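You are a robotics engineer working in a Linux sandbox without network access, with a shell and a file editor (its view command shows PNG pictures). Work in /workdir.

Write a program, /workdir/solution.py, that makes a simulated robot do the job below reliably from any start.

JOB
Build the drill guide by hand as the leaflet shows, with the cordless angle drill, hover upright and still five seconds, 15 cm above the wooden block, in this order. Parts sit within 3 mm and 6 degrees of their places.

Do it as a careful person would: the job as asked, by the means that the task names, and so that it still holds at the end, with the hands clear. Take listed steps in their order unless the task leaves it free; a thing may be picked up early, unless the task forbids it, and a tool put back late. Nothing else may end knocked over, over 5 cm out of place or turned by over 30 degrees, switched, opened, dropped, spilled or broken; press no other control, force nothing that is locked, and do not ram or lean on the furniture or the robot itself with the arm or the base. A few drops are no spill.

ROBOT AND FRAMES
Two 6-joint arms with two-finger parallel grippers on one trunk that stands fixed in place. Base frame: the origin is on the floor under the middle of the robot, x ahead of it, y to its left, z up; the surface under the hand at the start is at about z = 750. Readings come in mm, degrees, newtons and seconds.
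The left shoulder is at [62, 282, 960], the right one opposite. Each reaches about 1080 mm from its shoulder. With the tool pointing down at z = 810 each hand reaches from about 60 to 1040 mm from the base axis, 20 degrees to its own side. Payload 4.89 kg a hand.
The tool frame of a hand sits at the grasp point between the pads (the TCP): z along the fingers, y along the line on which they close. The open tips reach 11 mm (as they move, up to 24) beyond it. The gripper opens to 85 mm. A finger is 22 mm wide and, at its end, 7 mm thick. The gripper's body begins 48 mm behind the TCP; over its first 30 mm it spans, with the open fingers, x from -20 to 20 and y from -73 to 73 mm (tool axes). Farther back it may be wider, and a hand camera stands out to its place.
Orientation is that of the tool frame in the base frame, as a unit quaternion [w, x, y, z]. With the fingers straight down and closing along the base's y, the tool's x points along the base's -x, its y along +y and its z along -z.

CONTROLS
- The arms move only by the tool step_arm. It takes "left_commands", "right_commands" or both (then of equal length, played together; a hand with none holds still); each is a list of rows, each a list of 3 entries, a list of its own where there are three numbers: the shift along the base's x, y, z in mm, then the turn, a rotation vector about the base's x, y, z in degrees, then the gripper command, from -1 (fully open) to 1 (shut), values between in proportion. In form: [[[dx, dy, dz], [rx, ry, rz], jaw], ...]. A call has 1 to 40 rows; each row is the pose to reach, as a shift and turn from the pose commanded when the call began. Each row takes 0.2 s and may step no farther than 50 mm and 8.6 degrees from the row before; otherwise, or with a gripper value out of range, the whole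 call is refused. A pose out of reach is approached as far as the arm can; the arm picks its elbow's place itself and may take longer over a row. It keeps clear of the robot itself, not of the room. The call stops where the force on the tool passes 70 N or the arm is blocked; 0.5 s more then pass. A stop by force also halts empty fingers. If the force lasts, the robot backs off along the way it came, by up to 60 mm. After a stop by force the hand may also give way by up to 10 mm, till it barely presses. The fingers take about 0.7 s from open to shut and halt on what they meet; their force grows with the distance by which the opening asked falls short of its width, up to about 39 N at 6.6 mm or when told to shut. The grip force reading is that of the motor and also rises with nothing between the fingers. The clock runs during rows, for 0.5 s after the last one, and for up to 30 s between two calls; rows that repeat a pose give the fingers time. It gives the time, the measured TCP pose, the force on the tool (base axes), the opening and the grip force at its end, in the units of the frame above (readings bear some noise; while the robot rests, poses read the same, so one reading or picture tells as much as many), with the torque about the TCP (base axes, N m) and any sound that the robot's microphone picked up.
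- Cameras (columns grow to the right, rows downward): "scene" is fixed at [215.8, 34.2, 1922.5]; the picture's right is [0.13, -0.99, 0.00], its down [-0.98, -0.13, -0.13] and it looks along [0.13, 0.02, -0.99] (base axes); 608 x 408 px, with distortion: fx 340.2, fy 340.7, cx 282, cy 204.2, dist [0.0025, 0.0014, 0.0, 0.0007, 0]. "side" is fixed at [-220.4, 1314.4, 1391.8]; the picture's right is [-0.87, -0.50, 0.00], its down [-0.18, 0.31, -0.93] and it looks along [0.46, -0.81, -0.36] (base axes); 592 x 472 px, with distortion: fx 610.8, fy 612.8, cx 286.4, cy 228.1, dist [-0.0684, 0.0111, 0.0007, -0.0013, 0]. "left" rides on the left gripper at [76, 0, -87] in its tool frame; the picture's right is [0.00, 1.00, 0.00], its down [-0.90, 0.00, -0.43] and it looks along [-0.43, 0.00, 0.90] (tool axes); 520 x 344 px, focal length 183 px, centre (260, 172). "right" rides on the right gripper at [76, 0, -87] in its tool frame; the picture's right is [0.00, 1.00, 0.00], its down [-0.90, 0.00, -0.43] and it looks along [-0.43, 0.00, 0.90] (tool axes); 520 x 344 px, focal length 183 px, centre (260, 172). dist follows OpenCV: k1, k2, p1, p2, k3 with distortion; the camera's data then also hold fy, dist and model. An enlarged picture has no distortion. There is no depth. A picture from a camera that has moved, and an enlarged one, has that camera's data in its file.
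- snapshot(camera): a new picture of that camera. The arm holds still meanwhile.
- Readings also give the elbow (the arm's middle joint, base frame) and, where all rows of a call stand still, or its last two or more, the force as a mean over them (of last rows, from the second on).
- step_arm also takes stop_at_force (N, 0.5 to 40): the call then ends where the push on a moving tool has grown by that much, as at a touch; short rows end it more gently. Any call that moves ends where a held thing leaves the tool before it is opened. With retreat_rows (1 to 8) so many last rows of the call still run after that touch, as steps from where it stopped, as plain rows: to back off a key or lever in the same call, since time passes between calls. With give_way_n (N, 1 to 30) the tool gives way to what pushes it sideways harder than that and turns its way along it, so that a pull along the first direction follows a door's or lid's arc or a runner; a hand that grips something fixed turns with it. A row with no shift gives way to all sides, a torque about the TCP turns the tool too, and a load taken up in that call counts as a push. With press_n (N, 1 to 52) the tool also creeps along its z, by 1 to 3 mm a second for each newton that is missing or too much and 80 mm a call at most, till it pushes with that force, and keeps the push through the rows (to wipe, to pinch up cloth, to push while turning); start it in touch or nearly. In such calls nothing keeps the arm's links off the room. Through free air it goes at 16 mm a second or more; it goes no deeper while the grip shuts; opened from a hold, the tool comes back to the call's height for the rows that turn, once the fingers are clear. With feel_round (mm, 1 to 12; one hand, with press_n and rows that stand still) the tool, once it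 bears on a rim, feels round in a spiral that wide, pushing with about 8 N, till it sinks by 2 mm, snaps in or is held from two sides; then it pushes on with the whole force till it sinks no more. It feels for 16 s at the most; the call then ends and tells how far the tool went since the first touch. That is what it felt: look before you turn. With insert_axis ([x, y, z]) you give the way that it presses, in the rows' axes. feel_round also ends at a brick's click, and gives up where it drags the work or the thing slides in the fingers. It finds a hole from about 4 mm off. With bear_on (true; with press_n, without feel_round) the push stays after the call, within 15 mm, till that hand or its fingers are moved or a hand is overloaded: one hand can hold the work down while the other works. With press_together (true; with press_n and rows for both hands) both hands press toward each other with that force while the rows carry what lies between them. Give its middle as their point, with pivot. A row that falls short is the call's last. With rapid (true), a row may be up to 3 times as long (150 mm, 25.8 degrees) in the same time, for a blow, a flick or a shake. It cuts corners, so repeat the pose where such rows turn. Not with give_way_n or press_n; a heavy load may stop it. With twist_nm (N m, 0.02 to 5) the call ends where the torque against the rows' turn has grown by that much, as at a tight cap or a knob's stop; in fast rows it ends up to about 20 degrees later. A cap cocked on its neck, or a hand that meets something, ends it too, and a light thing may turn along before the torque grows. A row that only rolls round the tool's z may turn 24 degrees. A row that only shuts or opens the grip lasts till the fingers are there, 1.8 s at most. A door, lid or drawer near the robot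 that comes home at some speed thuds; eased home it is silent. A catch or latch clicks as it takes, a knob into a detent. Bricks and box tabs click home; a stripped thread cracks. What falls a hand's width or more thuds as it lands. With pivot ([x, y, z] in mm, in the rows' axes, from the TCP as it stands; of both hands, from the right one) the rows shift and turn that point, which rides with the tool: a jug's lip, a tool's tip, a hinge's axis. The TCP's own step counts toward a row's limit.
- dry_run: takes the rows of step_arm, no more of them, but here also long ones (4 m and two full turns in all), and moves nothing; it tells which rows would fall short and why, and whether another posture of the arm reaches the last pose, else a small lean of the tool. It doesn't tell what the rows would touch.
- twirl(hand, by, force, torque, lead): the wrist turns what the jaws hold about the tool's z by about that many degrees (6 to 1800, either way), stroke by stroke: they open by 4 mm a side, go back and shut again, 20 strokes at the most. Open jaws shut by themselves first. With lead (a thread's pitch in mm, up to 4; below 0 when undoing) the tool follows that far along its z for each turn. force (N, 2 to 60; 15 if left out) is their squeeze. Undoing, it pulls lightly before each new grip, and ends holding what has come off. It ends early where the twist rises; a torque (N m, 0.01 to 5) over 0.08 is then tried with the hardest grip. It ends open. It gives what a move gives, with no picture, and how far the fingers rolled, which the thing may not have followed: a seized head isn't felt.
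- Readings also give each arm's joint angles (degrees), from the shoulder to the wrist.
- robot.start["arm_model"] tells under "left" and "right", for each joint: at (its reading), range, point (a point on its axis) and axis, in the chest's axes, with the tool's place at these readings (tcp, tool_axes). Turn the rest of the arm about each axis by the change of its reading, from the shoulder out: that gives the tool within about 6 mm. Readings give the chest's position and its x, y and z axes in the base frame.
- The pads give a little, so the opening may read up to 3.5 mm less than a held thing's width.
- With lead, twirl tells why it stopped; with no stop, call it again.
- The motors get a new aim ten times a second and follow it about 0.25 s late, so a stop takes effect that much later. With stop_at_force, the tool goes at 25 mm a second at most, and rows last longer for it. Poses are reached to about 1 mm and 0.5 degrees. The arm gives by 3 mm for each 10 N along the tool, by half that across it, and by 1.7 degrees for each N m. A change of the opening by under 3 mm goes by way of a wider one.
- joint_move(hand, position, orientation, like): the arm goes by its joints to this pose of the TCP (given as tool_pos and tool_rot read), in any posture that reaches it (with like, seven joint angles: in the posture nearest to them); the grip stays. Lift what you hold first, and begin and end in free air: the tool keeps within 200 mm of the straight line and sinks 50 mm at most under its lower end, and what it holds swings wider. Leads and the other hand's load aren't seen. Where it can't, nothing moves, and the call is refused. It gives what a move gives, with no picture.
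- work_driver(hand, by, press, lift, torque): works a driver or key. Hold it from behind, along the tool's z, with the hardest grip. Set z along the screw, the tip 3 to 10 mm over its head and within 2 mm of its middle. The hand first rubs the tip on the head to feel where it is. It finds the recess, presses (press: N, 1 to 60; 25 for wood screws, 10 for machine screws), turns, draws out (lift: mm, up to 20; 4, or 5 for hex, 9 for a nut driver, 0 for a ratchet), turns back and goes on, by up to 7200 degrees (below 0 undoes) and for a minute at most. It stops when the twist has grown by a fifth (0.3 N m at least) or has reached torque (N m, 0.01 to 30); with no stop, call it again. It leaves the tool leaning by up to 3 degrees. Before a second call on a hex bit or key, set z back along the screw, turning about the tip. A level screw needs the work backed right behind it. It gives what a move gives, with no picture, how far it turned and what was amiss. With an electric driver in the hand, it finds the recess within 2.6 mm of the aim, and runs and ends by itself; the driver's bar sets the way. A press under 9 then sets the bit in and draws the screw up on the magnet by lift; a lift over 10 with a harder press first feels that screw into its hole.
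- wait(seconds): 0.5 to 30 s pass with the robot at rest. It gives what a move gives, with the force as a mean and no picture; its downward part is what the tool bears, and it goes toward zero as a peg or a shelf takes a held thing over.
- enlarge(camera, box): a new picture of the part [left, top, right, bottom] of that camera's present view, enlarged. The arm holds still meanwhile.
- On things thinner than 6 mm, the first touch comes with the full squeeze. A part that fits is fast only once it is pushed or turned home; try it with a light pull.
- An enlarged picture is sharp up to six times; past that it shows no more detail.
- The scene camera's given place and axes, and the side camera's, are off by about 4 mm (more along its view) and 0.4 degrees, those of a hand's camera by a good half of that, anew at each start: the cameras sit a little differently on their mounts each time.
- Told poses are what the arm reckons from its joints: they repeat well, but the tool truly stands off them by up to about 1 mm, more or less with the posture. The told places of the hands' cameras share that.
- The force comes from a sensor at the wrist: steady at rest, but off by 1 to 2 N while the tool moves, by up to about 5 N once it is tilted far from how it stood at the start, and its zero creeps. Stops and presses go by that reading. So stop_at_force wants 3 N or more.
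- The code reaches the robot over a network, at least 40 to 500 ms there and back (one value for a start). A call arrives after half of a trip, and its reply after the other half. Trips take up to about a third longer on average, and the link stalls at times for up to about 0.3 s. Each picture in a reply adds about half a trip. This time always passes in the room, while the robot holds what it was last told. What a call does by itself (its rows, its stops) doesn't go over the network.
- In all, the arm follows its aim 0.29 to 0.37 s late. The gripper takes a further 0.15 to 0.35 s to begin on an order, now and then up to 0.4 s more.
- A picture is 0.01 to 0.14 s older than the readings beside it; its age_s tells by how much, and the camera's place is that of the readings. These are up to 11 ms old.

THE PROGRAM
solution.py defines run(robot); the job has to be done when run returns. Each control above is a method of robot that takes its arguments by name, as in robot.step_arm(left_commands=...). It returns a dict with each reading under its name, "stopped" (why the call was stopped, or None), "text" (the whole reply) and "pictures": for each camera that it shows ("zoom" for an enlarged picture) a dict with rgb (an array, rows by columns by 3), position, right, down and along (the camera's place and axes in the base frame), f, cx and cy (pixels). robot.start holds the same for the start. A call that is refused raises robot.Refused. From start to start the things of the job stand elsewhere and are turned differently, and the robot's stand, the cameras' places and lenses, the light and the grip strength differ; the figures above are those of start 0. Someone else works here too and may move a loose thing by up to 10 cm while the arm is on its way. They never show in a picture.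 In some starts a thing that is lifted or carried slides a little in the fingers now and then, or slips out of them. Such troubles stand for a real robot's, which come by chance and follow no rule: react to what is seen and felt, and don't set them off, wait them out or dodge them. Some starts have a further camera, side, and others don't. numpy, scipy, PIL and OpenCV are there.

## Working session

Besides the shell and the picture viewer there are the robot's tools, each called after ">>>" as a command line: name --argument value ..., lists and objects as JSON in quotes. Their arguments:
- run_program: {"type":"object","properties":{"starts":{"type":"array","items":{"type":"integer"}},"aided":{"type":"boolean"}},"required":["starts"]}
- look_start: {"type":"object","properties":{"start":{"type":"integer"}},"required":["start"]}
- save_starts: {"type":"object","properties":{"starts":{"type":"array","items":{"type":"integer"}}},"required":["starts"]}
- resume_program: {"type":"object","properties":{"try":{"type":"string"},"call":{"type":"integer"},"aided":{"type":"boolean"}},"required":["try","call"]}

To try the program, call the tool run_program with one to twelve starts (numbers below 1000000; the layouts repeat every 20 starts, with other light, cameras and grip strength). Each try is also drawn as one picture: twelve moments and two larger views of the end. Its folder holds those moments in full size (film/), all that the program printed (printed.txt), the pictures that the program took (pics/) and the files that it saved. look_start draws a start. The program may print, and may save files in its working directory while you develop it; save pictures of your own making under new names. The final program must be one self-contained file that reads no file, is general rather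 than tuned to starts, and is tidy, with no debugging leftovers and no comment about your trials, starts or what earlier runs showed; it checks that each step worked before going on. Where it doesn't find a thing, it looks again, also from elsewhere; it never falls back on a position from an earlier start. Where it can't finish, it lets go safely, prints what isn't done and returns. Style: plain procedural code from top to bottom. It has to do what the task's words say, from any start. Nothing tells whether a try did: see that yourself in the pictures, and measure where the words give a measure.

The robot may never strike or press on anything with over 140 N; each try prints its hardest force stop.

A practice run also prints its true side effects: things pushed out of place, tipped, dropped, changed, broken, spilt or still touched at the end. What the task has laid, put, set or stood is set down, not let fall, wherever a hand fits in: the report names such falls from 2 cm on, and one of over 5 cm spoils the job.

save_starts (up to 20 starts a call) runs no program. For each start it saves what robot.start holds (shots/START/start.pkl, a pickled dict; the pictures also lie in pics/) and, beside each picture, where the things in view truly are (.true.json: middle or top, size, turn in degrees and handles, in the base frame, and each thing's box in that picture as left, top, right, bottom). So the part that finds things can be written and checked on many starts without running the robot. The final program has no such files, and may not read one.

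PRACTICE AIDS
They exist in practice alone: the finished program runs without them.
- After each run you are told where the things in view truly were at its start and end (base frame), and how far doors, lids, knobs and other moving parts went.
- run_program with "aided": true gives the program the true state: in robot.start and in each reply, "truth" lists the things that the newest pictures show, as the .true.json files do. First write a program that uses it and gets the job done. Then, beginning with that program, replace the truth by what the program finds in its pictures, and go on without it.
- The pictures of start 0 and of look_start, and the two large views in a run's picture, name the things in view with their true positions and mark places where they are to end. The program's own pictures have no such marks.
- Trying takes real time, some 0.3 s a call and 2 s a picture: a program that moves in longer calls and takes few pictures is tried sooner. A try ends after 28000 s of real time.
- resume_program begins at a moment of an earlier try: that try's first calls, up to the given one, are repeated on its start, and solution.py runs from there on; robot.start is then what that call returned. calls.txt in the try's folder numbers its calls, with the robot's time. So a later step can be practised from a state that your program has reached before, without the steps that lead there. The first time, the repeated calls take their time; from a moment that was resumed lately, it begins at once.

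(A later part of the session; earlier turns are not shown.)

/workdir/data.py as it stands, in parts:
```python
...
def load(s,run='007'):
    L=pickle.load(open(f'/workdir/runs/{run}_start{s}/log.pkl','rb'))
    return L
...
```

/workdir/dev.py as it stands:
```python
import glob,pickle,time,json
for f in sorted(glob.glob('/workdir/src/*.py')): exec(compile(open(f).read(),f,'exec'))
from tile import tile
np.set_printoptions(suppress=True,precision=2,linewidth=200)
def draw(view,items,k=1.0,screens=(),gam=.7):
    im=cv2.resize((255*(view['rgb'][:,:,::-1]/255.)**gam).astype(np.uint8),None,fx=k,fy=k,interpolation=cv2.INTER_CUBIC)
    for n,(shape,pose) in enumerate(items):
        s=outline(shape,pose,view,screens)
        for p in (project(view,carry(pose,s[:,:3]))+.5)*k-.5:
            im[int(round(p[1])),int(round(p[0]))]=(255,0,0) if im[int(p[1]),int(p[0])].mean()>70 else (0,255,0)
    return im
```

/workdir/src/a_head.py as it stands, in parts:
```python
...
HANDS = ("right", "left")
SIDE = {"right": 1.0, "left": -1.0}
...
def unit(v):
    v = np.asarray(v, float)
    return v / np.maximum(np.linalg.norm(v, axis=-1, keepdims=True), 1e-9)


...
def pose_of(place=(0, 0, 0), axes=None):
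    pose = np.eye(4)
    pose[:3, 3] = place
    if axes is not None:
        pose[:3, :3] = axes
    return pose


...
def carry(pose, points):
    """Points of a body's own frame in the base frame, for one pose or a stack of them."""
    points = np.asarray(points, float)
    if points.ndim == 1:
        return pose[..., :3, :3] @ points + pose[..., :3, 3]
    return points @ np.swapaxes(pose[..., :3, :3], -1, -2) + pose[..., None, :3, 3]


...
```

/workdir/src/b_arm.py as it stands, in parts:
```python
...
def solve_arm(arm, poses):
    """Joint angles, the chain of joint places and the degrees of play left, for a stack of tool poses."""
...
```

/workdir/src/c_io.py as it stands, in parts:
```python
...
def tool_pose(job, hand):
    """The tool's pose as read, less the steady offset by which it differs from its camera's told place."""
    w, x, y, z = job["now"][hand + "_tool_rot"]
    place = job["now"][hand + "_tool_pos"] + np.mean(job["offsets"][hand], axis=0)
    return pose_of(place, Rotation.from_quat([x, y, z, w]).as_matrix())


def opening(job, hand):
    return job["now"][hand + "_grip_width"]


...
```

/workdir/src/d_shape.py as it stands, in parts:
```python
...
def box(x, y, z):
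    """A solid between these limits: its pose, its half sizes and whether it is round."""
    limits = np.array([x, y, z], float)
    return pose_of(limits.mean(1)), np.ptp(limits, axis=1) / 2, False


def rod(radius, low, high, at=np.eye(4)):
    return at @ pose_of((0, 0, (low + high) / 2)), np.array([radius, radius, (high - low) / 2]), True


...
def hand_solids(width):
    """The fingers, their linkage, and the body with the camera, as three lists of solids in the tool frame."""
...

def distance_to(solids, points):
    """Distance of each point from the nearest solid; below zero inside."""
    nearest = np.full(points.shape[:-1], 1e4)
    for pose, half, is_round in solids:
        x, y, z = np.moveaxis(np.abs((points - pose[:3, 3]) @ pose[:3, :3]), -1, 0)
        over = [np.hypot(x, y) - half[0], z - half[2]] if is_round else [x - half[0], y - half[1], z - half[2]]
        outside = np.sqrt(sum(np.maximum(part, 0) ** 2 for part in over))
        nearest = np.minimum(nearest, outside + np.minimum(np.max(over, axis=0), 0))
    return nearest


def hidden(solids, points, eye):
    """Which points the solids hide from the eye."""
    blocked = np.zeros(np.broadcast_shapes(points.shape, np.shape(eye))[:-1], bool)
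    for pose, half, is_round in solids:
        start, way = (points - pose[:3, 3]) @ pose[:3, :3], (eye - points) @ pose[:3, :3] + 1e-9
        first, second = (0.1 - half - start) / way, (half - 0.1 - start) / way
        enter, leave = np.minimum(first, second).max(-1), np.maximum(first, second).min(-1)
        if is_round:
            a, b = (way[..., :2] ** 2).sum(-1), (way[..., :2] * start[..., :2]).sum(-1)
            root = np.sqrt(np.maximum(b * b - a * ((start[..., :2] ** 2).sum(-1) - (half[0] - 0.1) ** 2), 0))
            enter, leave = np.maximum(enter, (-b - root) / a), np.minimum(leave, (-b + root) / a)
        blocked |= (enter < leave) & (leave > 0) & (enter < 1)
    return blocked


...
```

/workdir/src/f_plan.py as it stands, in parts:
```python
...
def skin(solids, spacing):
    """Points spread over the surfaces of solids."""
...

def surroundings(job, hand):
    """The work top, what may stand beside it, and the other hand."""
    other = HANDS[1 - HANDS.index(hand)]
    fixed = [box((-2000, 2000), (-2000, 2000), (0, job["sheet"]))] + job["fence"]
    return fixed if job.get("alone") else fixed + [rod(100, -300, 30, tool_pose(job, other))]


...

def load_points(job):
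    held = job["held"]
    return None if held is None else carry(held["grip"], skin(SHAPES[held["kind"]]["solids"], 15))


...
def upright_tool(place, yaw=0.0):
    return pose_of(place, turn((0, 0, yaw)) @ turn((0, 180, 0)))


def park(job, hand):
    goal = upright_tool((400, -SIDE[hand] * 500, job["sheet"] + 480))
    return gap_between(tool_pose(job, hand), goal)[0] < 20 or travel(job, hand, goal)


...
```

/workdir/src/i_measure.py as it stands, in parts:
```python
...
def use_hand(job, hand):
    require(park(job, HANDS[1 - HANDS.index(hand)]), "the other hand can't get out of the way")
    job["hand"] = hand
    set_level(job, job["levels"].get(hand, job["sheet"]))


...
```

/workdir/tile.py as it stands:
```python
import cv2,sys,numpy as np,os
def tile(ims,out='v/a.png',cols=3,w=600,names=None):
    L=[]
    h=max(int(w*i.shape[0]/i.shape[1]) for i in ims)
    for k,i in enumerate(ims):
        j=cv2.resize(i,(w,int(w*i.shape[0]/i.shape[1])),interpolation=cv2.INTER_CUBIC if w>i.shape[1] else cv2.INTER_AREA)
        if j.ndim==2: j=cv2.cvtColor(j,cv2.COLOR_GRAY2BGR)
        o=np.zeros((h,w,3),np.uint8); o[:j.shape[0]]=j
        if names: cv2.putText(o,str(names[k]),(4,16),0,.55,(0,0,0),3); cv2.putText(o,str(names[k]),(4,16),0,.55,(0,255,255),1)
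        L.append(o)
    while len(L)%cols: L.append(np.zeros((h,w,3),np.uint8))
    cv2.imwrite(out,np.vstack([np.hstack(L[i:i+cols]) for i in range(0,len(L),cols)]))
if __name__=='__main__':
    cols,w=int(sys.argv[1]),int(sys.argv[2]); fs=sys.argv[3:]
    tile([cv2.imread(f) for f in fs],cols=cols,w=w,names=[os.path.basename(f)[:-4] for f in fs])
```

View /workdir/start0/pics/000_side.png

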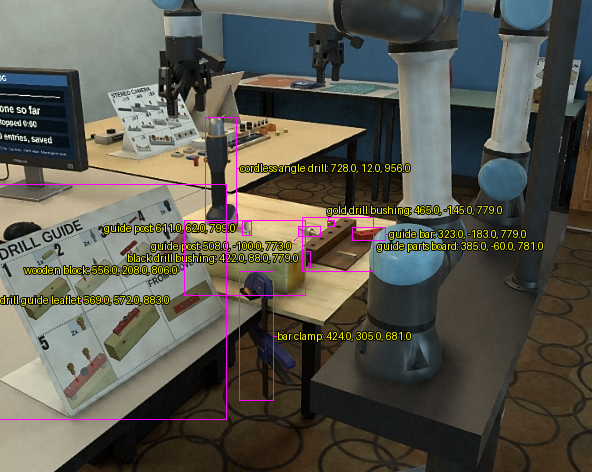

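```bash
cd /workdir && python3 - <<'E'
s=open('src/f_plan.py').read()
a=s.index('def surroundings'); b=s.index('def load_points')
s=s[:a]+'''def rod_between(a, b, radius):
    along = unit(b - a)
    across = unit(np.cross(along, (0.3, 1, 0.1)))
    at = pose_of(a, np.array([across, np.cross(along, across), along]).T)
    return rod(radius, -0.8 * radius, np.linalg.norm(b - a) + 0.8 * radius, at)


def other_hand(hand):
    return HANDS[1 - HANDS.index(hand)]


def surroundings(job, hand):
    """The work top, what may stand beside it, the robot's shelf with the arms' feet, and the other arm."""
    other = other_hand(hand)
    tool = parking_pose(job, other) if job.get("alone") else tool_pose(job, other)
    shoulder, elbow_out, elbow, _, knuckle, wrist = solve_arm(job["arm"][other], tool[None])[1][0]
    feet = [rod(85, -170, 85, pose_of(arm["foot"])) for arm in job["arm"].values()]
    return [box((-2000, 2000), (-2000, 2000), (0, job["sheet"])), *job["fence"],
            box((-300, 195), (-600, 600), (0, shoulder[2] - 150)), *feet, rod_between(shoulder, elbow_out, 95),
            rod_between(elbow, knuckle, 85), rod_between(wrist, tool[:3, 3], 100)]


def limb_balls(chain, along):
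    """Middles and radii of balls that fill an arm's links, eight to a link, for a stack of postures."""
    shoulder, elbow_out, elbow, fore_end, knuckle, wrist = np.moveaxis(chain, 1, 0)
    limbs = [(shoulder, elbow_out), (elbow, fore_end), (fore_end + 0.15 * (fore_end - knuckle), knuckle),
             (knuckle + 0.25 * (knuckle - wrist), wrist), (wrist - 25 * along, wrist + 60 * along)]
    return np.concatenate([np.linspace(a, b, 8) for a, b in limbs]), np.repeat((62, 50, 48, 46, 46), 8)[:, None]


def nearness(gap, soft):
    return np.where(gap < 0, np.inf, 2 * np.exp(-np.abs(gap) / soft))


def crowding(job, hand, poses, solids, width=None, load=None):
    """A cost for each tool pose: 0 in free air, more near things or joint limits, infinite where it can't be.

    load: points of a carried thing in the tool frame.
    """
    _, chain, play = solve_arm(job["arm"][hand], poses)
    balls, radii = limb_balls(chain, poses[:, :3, 2])
    cost = nearness(play - 4, 10)
    for point in ((85, 0, -100), (0, 0, -30)):
        cost += nearness((np.linalg.norm(balls - carry(poses, point), axis=-1) - radii)[:16].min(0) - 75, 8)
    solids, free = solids + surroundings(job, hand), np.isfinite(cost)
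    cost[free] += nearness((distance_to(solids, balls[4:, free]) - radii[4:]).min(0) - 12, 15)
    fingers, links, body = hand_solids(opening(job, hand) if width is None else width)
    groups = [(skin(body, 20), 9, 12), (skin(links, 18), 4, 6), (skin(fingers, 7), 0.8, 2)]
    for points, least, soft in groups + ([] if load is None else [(load, 8, 10)]):
        free = np.isfinite(cost)
        cost[free] += nearness(distance_to(solids, carry(poses[free], points)).min(1) - least, soft)
    return cost


'''+s[b:]
s=s.replace('''def park(job, hand):
    goal = upright_tool((400, -SIDE[hand] * 500, job["sheet"] + 480))
''','''def parking_pose(job, hand):
    return upright_tool((420, -SIDE[hand] * 520, job["sheet"] + 480))


def park(job, hand):
    goal = parking_pose(job, hand)
''')
open('src/f_plan.py','w').write(s)
s=open('src/d_shape.py').read()
a=s.index('def distance_to'); b=s.index('def hidden')
s=s[:a]+'''def distance_to(solids, points):
    """Distance of each point from the nearest solid; below zero inside."""
    flat = points.reshape(-1, 3).T.astype(np.float32)
    nearest = np.full(flat.shape[1], 1e4, np.float32)
    for pose, half, is_round in solids:
        pose, half = pose.astype(np.float32), half.astype(np.float32)
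        x, y, z = np.abs(pose[:3, :3].T @ (flat - pose[:3, 3:]))
        over = np.array([np.sqrt(x * x + y * y) - half[0], z - half[2]] if is_round
                        else [x - half[0], y - half[1], z - half[2]])
        nearest = np.minimum(nearest, np.sqrt((np.maximum(over, 0) ** 2).sum(0)) + np.minimum(over.max(0), 0))
    return nearest.reshape(points.shape[:-1])


'''+s[b:]
open('src/d_shape.py','w').write(s)
s=open('src/i_measure.py').read()
s=s.replace('HANDS[1 - HANDS.index(hand)]','other_hand(hand)')
open('src/i_measure.py','w').write(s)
E
cat > t10.py <<'E'
from dev import *
import re,dev
out,arm=pickle.load(open('runs/009_start1/dry.pkl','rb'))
dev.parking_pose=lambda job,h: upright_tool((400,-500,1242))
job={'arm':arm,'alone':True,'sheet':600,'fence':[]}
n={}
t=time.time()
for poses,r in out:
    c=crowding(job,'left',poses,[],85)
    bad='would meet' in r['text']
    n[bad,np.isinf(c).any()]=n.get((bad,np.isinf(c).any()),0)+1
    if bad and not np.isinf(c).any(): print(r['text'][:140],c.max(),poses[-1,:3,3])
print(n,time.time()-t)
for x,y in ((420,520),(550,500),(600,550),(300,700)): print(x,y,solve_arm(arm['right'],upright_tool((x,-y,1242))[None])[1][0][:2])
E
python3 t10.py
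```

```text
left hand would fall short: row 11 (row 11: the arm would meet the robot's body; short by 10.0 mm and 2.0 degrees; no clear posture reaches  0.37206284059053885 [ 171.41   32.16 1069.28]
left hand would fall short: row 9 (row 9: the arm would meet the robot's body; short by 4.0 mm and 1.0 degrees; no clear posture reaches the 2.5246224550554808 [ 414.9   265.5  1163.27]
left hand would fall short: row 10 (row 10: the arm would meet the robot's body; short by 21.0 mm and 227.0 degrees; another posture of the  2.1171730475793384 [235.68 363.38 833.69]
left hand would fall short: row 11 (row 11: the arm would meet the other arm; short by 56.0 mm and 315.0 degrees; another posture of the arm 0.8682050907948118 [ 246.56 -121.25 1222.72]
{(False, np.False_): 411, (False, np.True_): 55, (True, np.True_): 30, (True, np.False_): 4} 1.480442762374878
420 520 [[ 139.8  -312.33  959.9 ]
 [  39.27 -237.82 1366.06]]
550 500 [[ 116.5  -298.47  959.9 ]
 [ 115.34 -297.94 1384.9 ]]
600 550 [[ 121.88 -301.12  959.9 ]
 [ 175.87 -329.22 1380.52]]
300 700 [[ 186.49 -375.72  959.9 ]
 [ 143.59 -253.16 1364.58]]
```

```bash
cd /workdir && ls && cat build.sh && wc -l src/*.py && cat src/a_head.py src/b_arm.py src/c_io.py
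```

```text
base0.py
build.sh
data.py
dev.py
exp.py
grid.py
lg.sh
moves.py
pics
runs
shots
show.py
solution.py
src
start0
t1.py
t10.py
t2.py
t3.py
t4.py
t5.py
t6.py
t7.py
t8.py
t9.py
tile.py
truth.py
v
#!/bin/bash
# ./build.sh -> dev build with logging ; ./build.sh final -> strips #DEV lines
cd /workdir
if [ "$1" = final ]; then cat src/[a-y]_*.py | grep -v '#DEV' > solution.py; else cat src/*.py > solution.py; fi
python3 -c "import solution" && wc -l solution.py
   79 src/a_head.py
   51 src/b_arm.py
  132 src/c_io.py
  174 src/d_shape.py
   98 src/e_fit.py
  187 src/f_plan.py
  257 src/g_find.py
  110 src/h_grip.py
  190 src/i_measure.py
  205 src/j_job.py
   38 src/z_dev.py
 1521 total
"""Build the drill guide, then hover the angle drill over the wooden block.

Lengths are in mm, angles in degrees, forces in newtons. A pose is a 4 x 4 matrix in the base frame.
"""
import itertools

import cv2
import numpy as np
from scipy import ndimage
from scipy.optimize import least_squares
from scipy.spatial.transform import Rotation

HANDS = ("right", "left")
SIDE = {"right": 1.0, "left": -1.0}
STEPS = (("post", 2), ("post", -2), ("bar", 0), ("black bushing", 0), ("gold bushing", 1), ("gold bushing", -1))
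ATTEMPTS = 4
UP = np.array([0.0, 0.0, 1.0])
FULL_OPENING = 85.0
STAND_OFF = 55.0  # how far back along the fingers an approach begins
RELEASE_GAP = 5.0  # how far each finger opens to let go


def require(condition, complaint):
    if not condition:
        raise RuntimeError(complaint)


# ---------------------------------------------------------------- poses

def unit(v):
    v = np.asarray(v, float)
    return v / np.maximum(np.linalg.norm(v, axis=-1, keepdims=True), 1e-9)


def turn(vector):
    return Rotation.from_rotvec(np.asarray(vector, float), degrees=True).as_matrix()


def turn_vector(matrix):
    return Rotation.from_matrix(matrix).as_rotvec(degrees=True)


def pose_of(place=(0, 0, 0), axes=None):
    pose = np.eye(4)
    pose[:3, 3] = place
    if axes is not None:
        pose[:3, :3] = axes
    return pose


def flat_pose(x, y, z, yaw):
    return pose_of((x, y, z), turn((0, 0, yaw)))


def yaw_of(pose):
    return np.degrees(np.arctan2(pose[1, 0], pose[0, 0]))


def lean_of(pose):
    return np.degrees(np.arccos(np.clip(pose[2, 2], -1, 1)))


def shifted(pose, shift):
    return pose_of(shift) @ pose


def carry(pose, points):
    """Points of a body's own frame in the base frame, for one pose or a stack of them."""
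    points = np.asarray(points, float)
    if points.ndim == 1:
        return pose[..., :3, :3] @ points + pose[..., :3, 3]
    return points @ np.swapaxes(pose[..., :3, :3], -1, -2) + pose[..., None, :3, 3]


def gap_between(a, b):
    """Distance and angle between two poses."""
    return np.linalg.norm(a[:3, 3] - b[:3, 3]), np.linalg.norm(turn_vector(a[:3, :3] @ b[:3, :3].T))


# ---------------------------------------------------------------- the arm's geometry

def read_arm(start, hand):
    """Link lengths and joint ranges from the arm model that comes with the start."""
    model = start["arm_model"][hand]
    point, axis = np.array(model["point"]), np.array(model["axis"])

    def across(a, b, along):
        return np.linalg.norm(np.cross(a - b, along))

    return {"foot": point[0] + np.array(start["chest position"]), "side": SIDE[hand],
            "upper": across(point[3], point[1], axis[1]), "fore": across(point[4], point[3], axis[1]),
            "offset": abs((point[5] - point[0]) @ axis[1]), "link": across(point[6], point[5], axis[6]),
            "tool": across(np.array(model["tcp"]), point[5], axis[5]),
            "range": np.delete(np.array(model["range"]), 2, axis=0)}


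def solve_arm(arm, poses):
    """Joint angles, the chain of joint places and the degrees of play left, for a stack of tool poses."""
    side, x, z = arm["side"], poses[:, :3, 0], poses[:, :3, 2]
    wrist = poses[:, :3, 3] - arm["tool"] * z - arm["foot"]
    out = np.maximum(np.hypot(wrist[:, 0], wrist[:, 1]), arm["offset"])
    swing = np.arctan2(wrist[:, 1], wrist[:, 0]) - np.arcsin(side * arm["offset"] / out)
    ahead = np.stack([np.cos(swing), np.sin(swing), 0 * swing], 1)
    left = np.cross(UP, ahead)
    link = unit(np.cross(z, left))
    knuckle = wrist - arm["link"] * link
    far, high = (knuckle * ahead).sum(1), knuckle[:, 2]
    upper, fore = arm["upper"], arm["fore"]
    bend = np.arccos(np.clip((far ** 2 + high ** 2 - upper ** 2 - fore ** 2) / (2 * upper * fore), -1, 1))
    lift = np.arctan2(far, high) - np.arctan2(fore * np.sin(bend), upper + fore * np.cos(bend))
    nod = lift + bend + np.arctan2(link[:, 2], (link * ahead).sum(1))
    sway = np.pi / 2 - side * np.arcsin(np.clip((z * left).sum(1), -1, 1))
    roll = side * np.arctan2((np.cross(x, link) * z).sum(1), -(link * x).sum(1))
    angles = np.degrees(np.stack([side * swing, lift, bend, nod, sway, roll], 1))
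    play = np.minimum(angles - arm["range"][:, 0], arm["range"][:, 1] - angles).min(1)
    play = np.min([play, angles[:, 2] - 12, angles[:, 4] - 15, 165 - angles[:, 4], (out - 190) / 5], axis=0)
    elbow = upper * (np.sin(lift)[:, None] * ahead + np.cos(lift)[:, None] * UP)
    inward = side * arm["offset"] * left
    chain = np.stack([inward, elbow + inward, elbow, knuckle - inward, knuckle, wrist], 1) + arm["foot"]
    return angles, chain, play


def tool_axes(arm, angles):
    """The tool's orientation at these joint angles."""
    side = arm["side"]
    swing, lift, bend, nod, sway, roll = angles
    return (turn((0, 0, side * swing)) @ turn((0, lift + bend - nod, 0)) @ turn((side * (90 - sway), 0, 0))
            @ turn((0, 180, 0)) @ turn((0, 0, side * roll)))


# ---------------------------------------------------------------- moving and taking pictures

CAMERA_MOUNT = pose_of((75.7, 0, -87), turn((0, -25.5, 0)) @ turn((0, 0, 90)))


def note(job, reply):
    job["now"].update({key: value for key, value in reply.items() if key != "pictures"})
    for k in reply:  #DEV
        if "sound" in k or "heard" in k or "micro" in k: say(job, "   SOUND", k, reply[k])  #DEV
    return reply


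def tool_pose(job, hand):
    """The tool's pose as read, less the steady offset by which it differs from its camera's told place."""
    w, x, y, z = job["now"][hand + "_tool_rot"]
    place = job["now"][hand + "_tool_pos"] + np.mean(job["offsets"][hand], axis=0)
    return pose_of(place, Rotation.from_quat([x, y, z, w]).as_matrix())


def opening(job, hand):
    return job["now"][hand + "_grip_width"]


def between(a, b, share):
    return pose_of(a[:3, 3] + share * (b[:3, 3] - a[:3, 3]),
                   turn(share * turn_vector(b[:3, :3] @ a[:3, :3].T)) @ a[:3, :3])


def play_poses(job, hand, poses, widths=None, **options):
    """Lead the tool through poses that are a row apart. Returns why it was stopped, or None.

    Rows count from the commanded pose, which isn't told. job["aim"] follows it, pulled gently toward the readings.
    """
    widths = [job["asked"][hand]] * len(poses) if widths is None else widths
    for first in range(0, len(poses), 40):
        aim, batch = job["aim"][hand], poses[first:first + 40]
        rows = [[(pose[:3, 3] - aim[:3, 3]).tolist(), turn_vector(pose[:3, :3] @ aim[:3, :3].T).tolist(),
                 float(1 - 2 * width / FULL_OPENING)] for pose, width in zip(batch, widths[first:])]
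        reply = note(job, job["robot"].step_arm(**{hand + "_commands": rows}, **options))
        reached = tool_pose(job, hand)
        if reply["stopped"] or gap_between(reached, batch[-1])[0] > 10:
            job["aim"][hand] = reached
            say(job, "   stop:", reply["stopped"], np.round(gap_between(reached, batch[-1]), 1), job["now"][hand + "_force"])  #DEV
            return reply["stopped"] or "fell short"
        job["aim"][hand] = between(batch[-1], reached, 0.3)
    return None


def eased(distance, angle, step):
    """Shares of a move, row by row, with a soft start and end and at most step mm a row."""
    count = int(np.ceil(1.5 * max(distance / step, angle / 7.5))) + 1
    share = np.arange(1, count + 1) / count
    return share ** 2 * (3 - 2 * share)


def straight(start, goal, step=40.0):
    return np.array([between(start, goal, share) for share in eased(*gap_between(start, goal), step)])


def move_straight(job, hand, goal, step=40.0, **options):
    return play_poses(job, hand, straight(job["aim"][hand], goal, step), **options)


def set_fingers(job, hand, *widths):
    """Take the fingers through these openings, and return the opening that they end at."""
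    widths = np.clip(widths + widths[-1:] * 3, 0, FULL_OPENING)
    job["asked"][hand] = widths[-1]
    play_poses(job, hand, [job["aim"][hand]] * len(widths), widths)
    return opening(job, hand)


def camera_pose(picture):
    axes = np.array([picture["right"], picture["down"], picture["along"]]).T
    return pose_of(picture["position"], Rotation.from_matrix(axes).as_matrix())


def project(view, points):
    local = (np.asarray(points) - view["pose"][:3, 3]) @ view["pose"][:3, :3]
    return view["centre"] + view["f"] * local[..., :2] / np.maximum(local[..., 2:], 1.0)


def ray_to_height(view, pixels, height):
    flat = (np.asarray(pixels, float) - view["centre"]) / view["f"]
    rays = np.concatenate([flat, np.ones_like(flat[..., :1])], -1) @ view["pose"][:3, :3].T
    return view["pose"][:3, 3] + rays * (height - view["pose"][2, 3]) / rays[..., 2:]


def look(job, hand, points):
    """A picture from a hand's camera, enlarged so that these points just fit in."""
    lens = dict(job["lens"][hand], pose=tool_pose(job, hand) @ CAMERA_MOUNT @ job["fix"][hand])
    size, pixels = size_of(lens), project(lens, points)
    low, high = np.clip(pixels.min(0), 0, size), np.clip(pixels.max(0), 0, size)
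    half = size / 2 * np.clip(((high - low) / size).max(), 1 / 6, 0.9)
    middle = np.clip((low + high) / 2, half, size - half)
    reply = job["robot"].enlarge(camera=hand, box=np.r_[middle - half, middle + half].tolist())
    job["truth"] = reply.get("truth")  #DEV
    return make_view(job, hand, reply["pictures"]["zoom"])


def own_screens(job, hand, tool):
    """The parts of a hand that stand in its camera's view."""
    fingers, links, _ = hand_solids(opening(job, hand))
    return placed(fingers + links, tool)


def make_view(job, hand, picture):
    told = camera_pose(picture)
    tool = told @ np.linalg.inv(CAMERA_MOUNT)
    job["offsets"][hand].append(tool[:3, 3] - job["now"][hand + "_tool_pos"])
    view = {"rgb": picture["rgb"], "f": picture["f"], "centre": np.array([picture["cx"], picture["cy"]]) - 0.5,
            "hand": hand, "told": told, "pose": told @ job["fix"][hand], "tool": tool,
            "screens": own_screens(job, hand, tool)}
    log_view(job, view)  #DEV
    return view


def size_of(view):
    return np.array(view["rgb"].shape[1::-1], float)


def new_job(robot):
    job = {"robot": robot, "now": {}, "things": [], "held": None, "hand": HANDS[0], "sheet": 762.0, "levels": {},
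           "plywood": pose_of((580, 0, 762)), "fence": [], "surveys": 0, "failed": [], "hovered": False,
           "asked": dict.fromkeys(HANDS, FULL_OPENING), "fix": dict.fromkeys(HANDS, np.eye(4)),
           "offsets": {hand: [] for hand in HANDS}, "arm": {hand: read_arm(robot.start, hand) for hand in HANDS}}
    job["log"] = []  #DEV
    note(job, robot.start)
    job["lens"] = {hand: make_view(job, hand, robot.start["pictures"][hand]) for hand in HANDS}
    job["aim"] = {hand: tool_pose(job, hand) for hand in HANDS}
    return job
```

```bash
cd /workdir && cat src/d_shape.py src/e_fit.py
```

```text
# ---------------------------------------------------------------- shapes

def box(x, y, z):
    """A solid between these limits: its pose, its half sizes and whether it is round."""
    limits = np.array([x, y, z], float)
    return pose_of(limits.mean(1)), np.ptp(limits, axis=1) / 2, False


def rod(radius, low, high, at=np.eye(4)):
    return at @ pose_of((0, 0, (low + high) / 2)), np.array([radius, radius, (high - low) / 2]), True


def turned_part(profile, seat, head, lies_at, colour):
    """A post or bushing. Its origin is at its foot; the thick part, which is gripped, runs from seat to head."""
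    rods = [rod(r, low, high) for (r, low), (r_next, high) in zip(profile, profile[1:]) if r == r_next]
    return {"profile": profile, "solids": rods, "seat": seat, "head": head, "lies at": lies_at, "colour": colour,
            "spacing": 0.7, "width": 2 * max(r for r, _ in profile), "length": profile[-1][1]}


def bushing(shank, head, bore, colour):
    profile = [(0, 0), (shank - 1.2, 0), (shank, 1.2), (shank, 22), (head, 22), (head, 34), (head - 1, 35),
               (bore, 35), (0, 35)]
    return turned_part(profile, 22, 34, 80, colour)


PITCH = 38.1  # between the holes of the bar
BLOCK_HEIGHT = 89.0
HOVER_HEIGHT = 150.0
BAR_BODY = [box((-95, 95), (-18, 18), (-7, 7))]
BLOCK_BODY = [box((-195.8, 159.2), (-55.5, 33.5), (-BLOCK_HEIGHT, 0))]  # from the midpoint of its two holes
BOARD_BODY = [box((-125, 125), (-65, 65), (0, 6)), box((-125, 125), (23, 61), (6, 38))]
SHEET_BODY = [box((-318.5, 318.5), (-323.5, 323.5), (-12, 0))]
BATTERY = box((-64, 64), (-37.5, 37.5), (0, 40))
SPINDLE = pose_of((0, 0, 312), turn((0, 90, 0)))
HANDLE = pose_of((-22, 0, 0))
SHAPES = {
    "post": turned_part([(0, 0), (4.4, 0), (5.6, 1.3), (5.6, 30), (10.8, 30), (10.8, 50), (4.9, 50), (4.9, 72.6),
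                         (3.7, 74), (0, 74)], 30, 50, 90, "steel"),
    "black bushing": bushing(7.6, 12, 5.1, "black"),
    "gold bushing": bushing(5.6, 10, 4.1, "gold"),
    "bar": {"solids": BAR_BODY, "edged": BAR_BODY, "spacing": 2.0, "width": 36.0, "colour": "red",
            "holes": [(i * PITCH, 0, 7, r) for i, r in zip(range(-2, 3), (5.25, 6.1, 8.1, 6.1, 5.25))]},
    "block": {"solids": BLOCK_BODY, "edged": BLOCK_BODY, "spacing": 5.0,
              "holes": [(-2 * PITCH, 0, 0, 6), (2 * PITCH, 0, 0, 6)]},
    "board": {"solids": BOARD_BODY + [box((x - 5, x + 5), (-60, 5), (6, 16)) for x in (-58, 58)],
              "edged": BOARD_BODY, "spacing": 4.0,
              "holes": [(i * 50, 42, 38, r) for i, r in zip(range(-2, 3), (6.2, 6.2, 7, 9, 7))]},
    "drill": {"solids": [BATTERY, box((-62, 57), (-35, 35), (40, 76)), box((-50, 12), (-24, 24), (76, 90)),
                         box((-44, 0), (-17, 17), (90, 195)), box((0, 9), (-9, 9), (161, 195)),
                         rod(31, 195, 290, HANDLE), rod(23, 290, 332, HANDLE), rod(14, 0, 35, SPINDLE),
                         rod(6, 35, 108, SPINDLE)],
              "core": [BATTERY, box((-56, 50), (-30, 30), (40, 66)), box((-42, -2), (-15, 15), (66, 195)),
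                       rod(24, 195, 283, HANDLE), rod(20, 283, 328, HANDLE)],
              "edged": [BATTERY, box((35, 105), (-3, 3), (312.2, 312.4))], "holes": [(-24, 0, 287.5, 25)],
              "spacing": 4.0},
    "sheet": {"solids": SHEET_BODY, "edged": SHEET_BODY, "spacing": 10.0},
}
BLOCK_HOLES = {"solids": [], "holes": SHAPES["block"]["holes"], "spacing": 1.5}


def fingertip(width):
    """How far the fingertips reach beyond the TCP at this opening."""
    return np.sqrt(57.15 ** 2 - (width / 2 - 5.85) ** 2) - 32.85


def hand_solids(width):
    """The fingers, their linkage, and the body with the camera, as three lists of solids in the tool frame."""
    tip, half = fingertip(width), max(width, 0) / 2
    fingers, links = [], [box((-16, 16), (-40, 40), (-98, -48))]
    for side in (-1, 1):
        fingers += [box((-11, 11), (side * half, side * (half + 7)), (tip - 38, tip)),
                    box((-8, 8), (side * (half + 7), side * (half + 13)), (tip - 38, tip - 5))]
        links += [box((-14, 14), (side * (half + 1), side * (half + 31)), (tip - 62, tip - 38)),
                  box((-19, 19), (side * 20, side * max(66, half + 31)), (-90, tip - 62))]
    body = [rod(38, -200, -98), box((-53, -28), (-22, 22), (-121, -82)), box((64, 101), (-14, 14), (-116, -81)),
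            box((38, 64), (-6, 6), (-126, -103))]
    return fingers, links, body


def placed(solids, pose):
    return [(pose @ own, half, is_round) for own, half, is_round in solids]


def distance_to(solids, points):
    """Distance of each point from the nearest solid; below zero inside."""
    flat = points.reshape(-1, 3).T.astype(np.float32)
    nearest = np.full(flat.shape[1], 1e4, np.float32)
    for pose, half, is_round in solids:
        pose, half = pose.astype(np.float32), half.astype(np.float32)
        x, y, z = np.abs(pose[:3, :3].T @ (flat - pose[:3, 3:]))
        over = np.array([np.sqrt(x * x + y * y) - half[0], z - half[2]] if is_round
                        else [x - half[0], y - half[1], z - half[2]])
        nearest = np.minimum(nearest, np.sqrt((np.maximum(over, 0) ** 2).sum(0)) + np.minimum(over.max(0), 0))
    return nearest.reshape(points.shape[:-1])


def hidden(solids, points, eye):
    """Which points the solids hide from the eye."""
    blocked = np.zeros(np.broadcast_shapes(points.shape, np.shape(eye))[:-1], bool)
    for pose, half, is_round in solids:
        start, way = (points - pose[:3, 3]) @ pose[:3, :3], (eye - points) @ pose[:3, :3] + 1e-9
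        first, second = (0.1 - half - start) / way, (half - 0.1 - start) / way
        enter, leave = np.minimum(first, second).max(-1), np.maximum(first, second).min(-1)
        if is_round:
            a, b = (way[..., :2] ** 2).sum(-1), (way[..., :2] * start[..., :2]).sum(-1)
            root = np.sqrt(np.maximum(b * b - a * ((start[..., :2] ** 2).sum(-1) - (half[0] - 0.1) ** 2), 0))
            enter, leave = np.maximum(enter, (-b - root) / a), np.minimum(leave, (-b + root) / a)
        blocked |= (enter < leave) & (leave > 0) & (enter < 1)
    return blocked


def corners(solids, margin=0.0):
    signs = np.array(list(itertools.product((-1, 1), repeat=3)))
    return np.concatenate([carry(pose, signs * (half + margin)) for pose, half, _ in solids])


def line_samples(a, b, spacing):
    count = max(int(np.linalg.norm(b - a) / spacing), 1)
    share = (np.arange(count)[:, None] + 0.5) / count
    return np.c_[a + share * (b - a), np.tile(unit(b - a), (count, 1))]


def ring_samples(centre, radius, spacing):
    angle = np.linspace(0, 2 * np.pi, max(int(2 * np.pi * radius / spacing), 12), endpoint=False)
    outward = np.c_[np.cos(angle), np.sin(angle), 0 * angle]
    return np.c_[centre + radius * outward, np.cross(UP, outward)]


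def box_outline(solid, eye, spacing):
    pose, half, _ = solid
    local, pieces = eye - pose[:3, 3], []
    for along, sign_a, sign_b in itertools.product(range(3), (-1, 1), (-1, 1)):
        a, b = (along + 1) % 3, (along + 2) % 3
        if sign_a * local[a] > half[a] or sign_b * local[b] > half[b]:
            middle = pose[:3, 3] + half * (sign_a * np.eye(3)[a] + sign_b * np.eye(3)[b])
            pieces.append(line_samples(middle - half * np.eye(3)[along], middle + half * np.eye(3)[along], spacing))
    return pieces


def lathe_outline(profile, eye, spacing):
    """Rims and flanks of a turned part. The profile lists radius and height from the foot to the top."""
    profile, pieces = np.array(profile, float), []
    normals = unit(np.diff(profile, axis=0)[:, ::-1] * (1, -1))
    for i, (radius, height) in enumerate(profile[1:-1]):
        ring = ring_samples(UP * height, radius, spacing)
        sight = eye - ring[:, :3]
        facing = np.c_[(sight[:, :2] * ring[:, :2]).sum(1) / radius, sight[:, 2]] @ normals[i:i + 2].T > 0
        pieces.append(ring[facing.any(1)])
        if normals[i + 1, 0] > 0.99 and np.hypot(*eye[:2]) > radius:
            for sign in (-1, 1):
                angle = np.arctan2(eye[1], eye[0]) + sign * np.arccos(radius / np.hypot(*eye[:2]))
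                flank = radius * np.array([np.cos(angle), np.sin(angle), 0])
                pieces.append(line_samples(flank + UP * height, flank + UP * profile[i + 2, 1], spacing))
    return pieces


def outline(shape, pose, view, screens=()):
    """Points and directions along the edges that a view shows of a shape, in the shape's own frame."""
    eye = carry(np.linalg.inv(pose), view["pose"][:3, 3])
    spacing = max(shape["spacing"], 2.0 * np.linalg.norm(eye) / view["f"])
    pieces = lathe_outline(shape["profile"], eye, spacing) if "profile" in shape else []
    for solid in shape.get("edged", ()):
        pieces += box_outline(solid, eye, spacing)
    for *centre, radius in shape.get("holes", ()):
        pieces.append(ring_samples(np.array(centre), radius, spacing / 3))
    samples = np.concatenate(pieces)
    points = carry(pose, samples[:, :3])
    pixels = project(view, points)
    seen = (pixels > 3).all(1) & (pixels < size_of(view) - 4).all(1)
    seen &= ~hidden(shape.get("core", shape["solids"]), samples[:, :3], eye)
    seen &= ~hidden([*screens, *view["screens"]], points, view["pose"][:3, 3])
    return samples[seen]


# ---------------------------------------------------------------- fitting shapes to pictures

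def sample(image, pixels):
    flat = pixels.reshape(-1, 2).astype(np.float32)
    padded = np.resize(flat, (-(-len(flat) // 1000), 1000, 2))
    values = cv2.remap(image, padded, None, cv2.INTER_LINEAR)
    return values.reshape(-1, *image.shape[2:])[:len(flat)].reshape(*pixels.shape[:-1], *image.shape[2:])


def tones(view):
    """Brightness, redness and yellowness on log scales, so that exposure and colour cast only shift them."""
    if "tones" not in view:
        red, green, blue = np.moveaxis(np.log(cv2.GaussianBlur(view["rgb"].astype(np.float32), (0, 0), 0.7) + 25), -1, 0)
        view["tones"] = np.dstack([(red + green + blue) / 3, red - green, green - blue])
    return view["tones"]


def edge_field(view):
    """The colour gradient's power and doubled direction in units of the grain, and the light for undoing gamma."""
    if "edges" not in view:
        red, green, blue = np.moveaxis(cv2.GaussianBlur(view["rgb"].astype(np.float32), (0, 0), 0.7), -1, 0)
        grey = (red + green + blue) / 3
        image = np.dstack([grey, cv2.GaussianBlur(2.5 * np.dstack([red - green, green - blue]), (0, 0), 0.9)])
        dx, dy = cv2.Scharr(image, -1, 1, 0) / 32, cv2.Scharr(image, -1, 0, 1) / 32
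        field = np.dstack([(dx * dx + dy * dy).sum(-1), (dx * dx - dy * dy).sum(-1), (2 * dx * dy).sum(-1)])
        grain = np.float32(3 * np.percentile(field[..., 0], 35) + 0.5)
        view["edges"] = np.dstack([field / grain, (grey + 20) ** 2])
    return view["edges"]


def edge_normals(view, pose, samples):
    """Where outline samples fall in a view, the normals there, and how little each is foreshortened."""
    pixels = project(view, carry(pose, samples[:, :3]))
    along = project(view, carry(pose, samples[:, :3] + 0.1 * samples[:, 3:])) - pixels
    length = np.linalg.norm(along, axis=1)
    return pixels, unit(along)[:, ::-1] * (1, -1), length / length.max()


def doubled(normals):
    return np.c_[normals[:, 0] ** 2 - normals[:, 1] ** 2, 2 * normals[:, 0] * normals[:, 1]]


def nearest_edges(view, pixels, normals, reach):
    """For each point, the offset along its normal to the likeliest edge, and that edge's clarity from 0 to 1."""
    offsets = np.arange(-np.ceil(reach) - 1, np.ceil(reach) + 1.1, 0.5)
    lines = pixels[:, None] + offsets[:, None] * normals[:, None]
    sideways = (normals[:, ::-1] * (1, -1))[:, None]
    field = sum(sample(edge_field(view), lines + step * sideways) for step in (-1.5, 0, 1.5)) / 3
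    power = np.maximum((field[..., 1:3] * doubled(normals)[:, None]).sum(-1), 0)
    clarity = (power / (field[..., 0] + 1e-6)) ** 3 * power / (power + 1)
    power *= field[..., 3]
    before, at, after = power[:, :-2], power[:, 1:-1], power[:, 2:]
    merit = ((at > before) & (at >= after)) * clarity[:, 1:-1] * at ** 0.1 * np.exp(-(offsets[1:-1] / reach) ** 2)
    rows, best = np.arange(len(pixels)), merit.argmax(1)
    before, at, after = before[rows, best], at[rows, best], after[rows, best]
    fine = np.clip(0.25 * (after - before) / np.maximum(2 * at - before - after, 1e-9), -0.5, 0.5)
    return offsets[best + 1] + fine, clarity[rows, best + 1] * (merit[rows, best] > 0)


def nudged(pose, frame, change):
    """The pose after a shift and a turn that are given in another frame."""
    return frame @ pose_of(change[:3], turn(change[3:6])) @ np.linalg.inv(frame) @ pose


def fit(shape, guess, views, give, reach, frame=None, screens=(), slack=0.4):
    """Pull a shape's outline onto the edges in the views. Returns the pose and the share of outline seen.

    give: how far the guess may be off in each shift and turn of frame. reach: how far to look for edges.
    slack: how far each view may be off by itself.
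    """
    frame = guess if frame is None else frame
    spread = np.r_[give, np.full(2 * len(views), slack)]
    state, score = np.zeros(len(spread)), 0.0
    for narrowing in (1, 0.8, 0.6, 0.4, 0.25, 0.15, 0.1, 0, 0):
        pose = nudged(guess, frame, state)
        nearby = np.array([nudged(guess, frame, state[:6] + step) for step in 0.01 * np.eye(6)])
        stiffness, pull, seen, whole = np.diag(spread ** -2.0), -state / spread ** 2, 0.0, 1e-6
        for i, view in enumerate(views):
            samples = outline(shape, pose, view, screens)
            if len(samples) < 8:
                continue
            pixels, normals, weight = edge_normals(view, pose, samples)
            scale = view["f"] / max((carry(pose, samples[:, :3].mean(0)) - view["pose"][:3, 3]) @ view["pose"][:3, 2], 1)
            window, own = max(narrowing * reach * scale, 1.5, 0.35 * scale), slice(6 + 2 * i, 8 + 2 * i)
            offset, clarity = nearest_edges(view, pixels + scale * state[own], normals, window)
            slope = np.zeros((len(samples), len(state)))
            slope[:, :6] = ((project(view, carry(nearby, samples[:, :3])) - pixels) * normals).sum(-1).T / 0.01 / scale
            slope[:, own] = normals
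            trust = weight * clarity / (1 + (offset / (0.7 * window)) ** 2) ** 2
            sure = 300 / weight.sum() / max(1, (2 * window / scale))
            stiffness += sure * slope.T @ (trust[:, None] * slope)
            pull += sure * slope.T @ (trust * offset / scale)
            seen, whole = seen + (weight * clarity * (np.abs(offset) < 0.8 * window)).sum(), whole + weight.sum()
        state += np.linalg.solve(stiffness, pull)
        score = seen / whole
    return nudged(guess, frame, state), score
```

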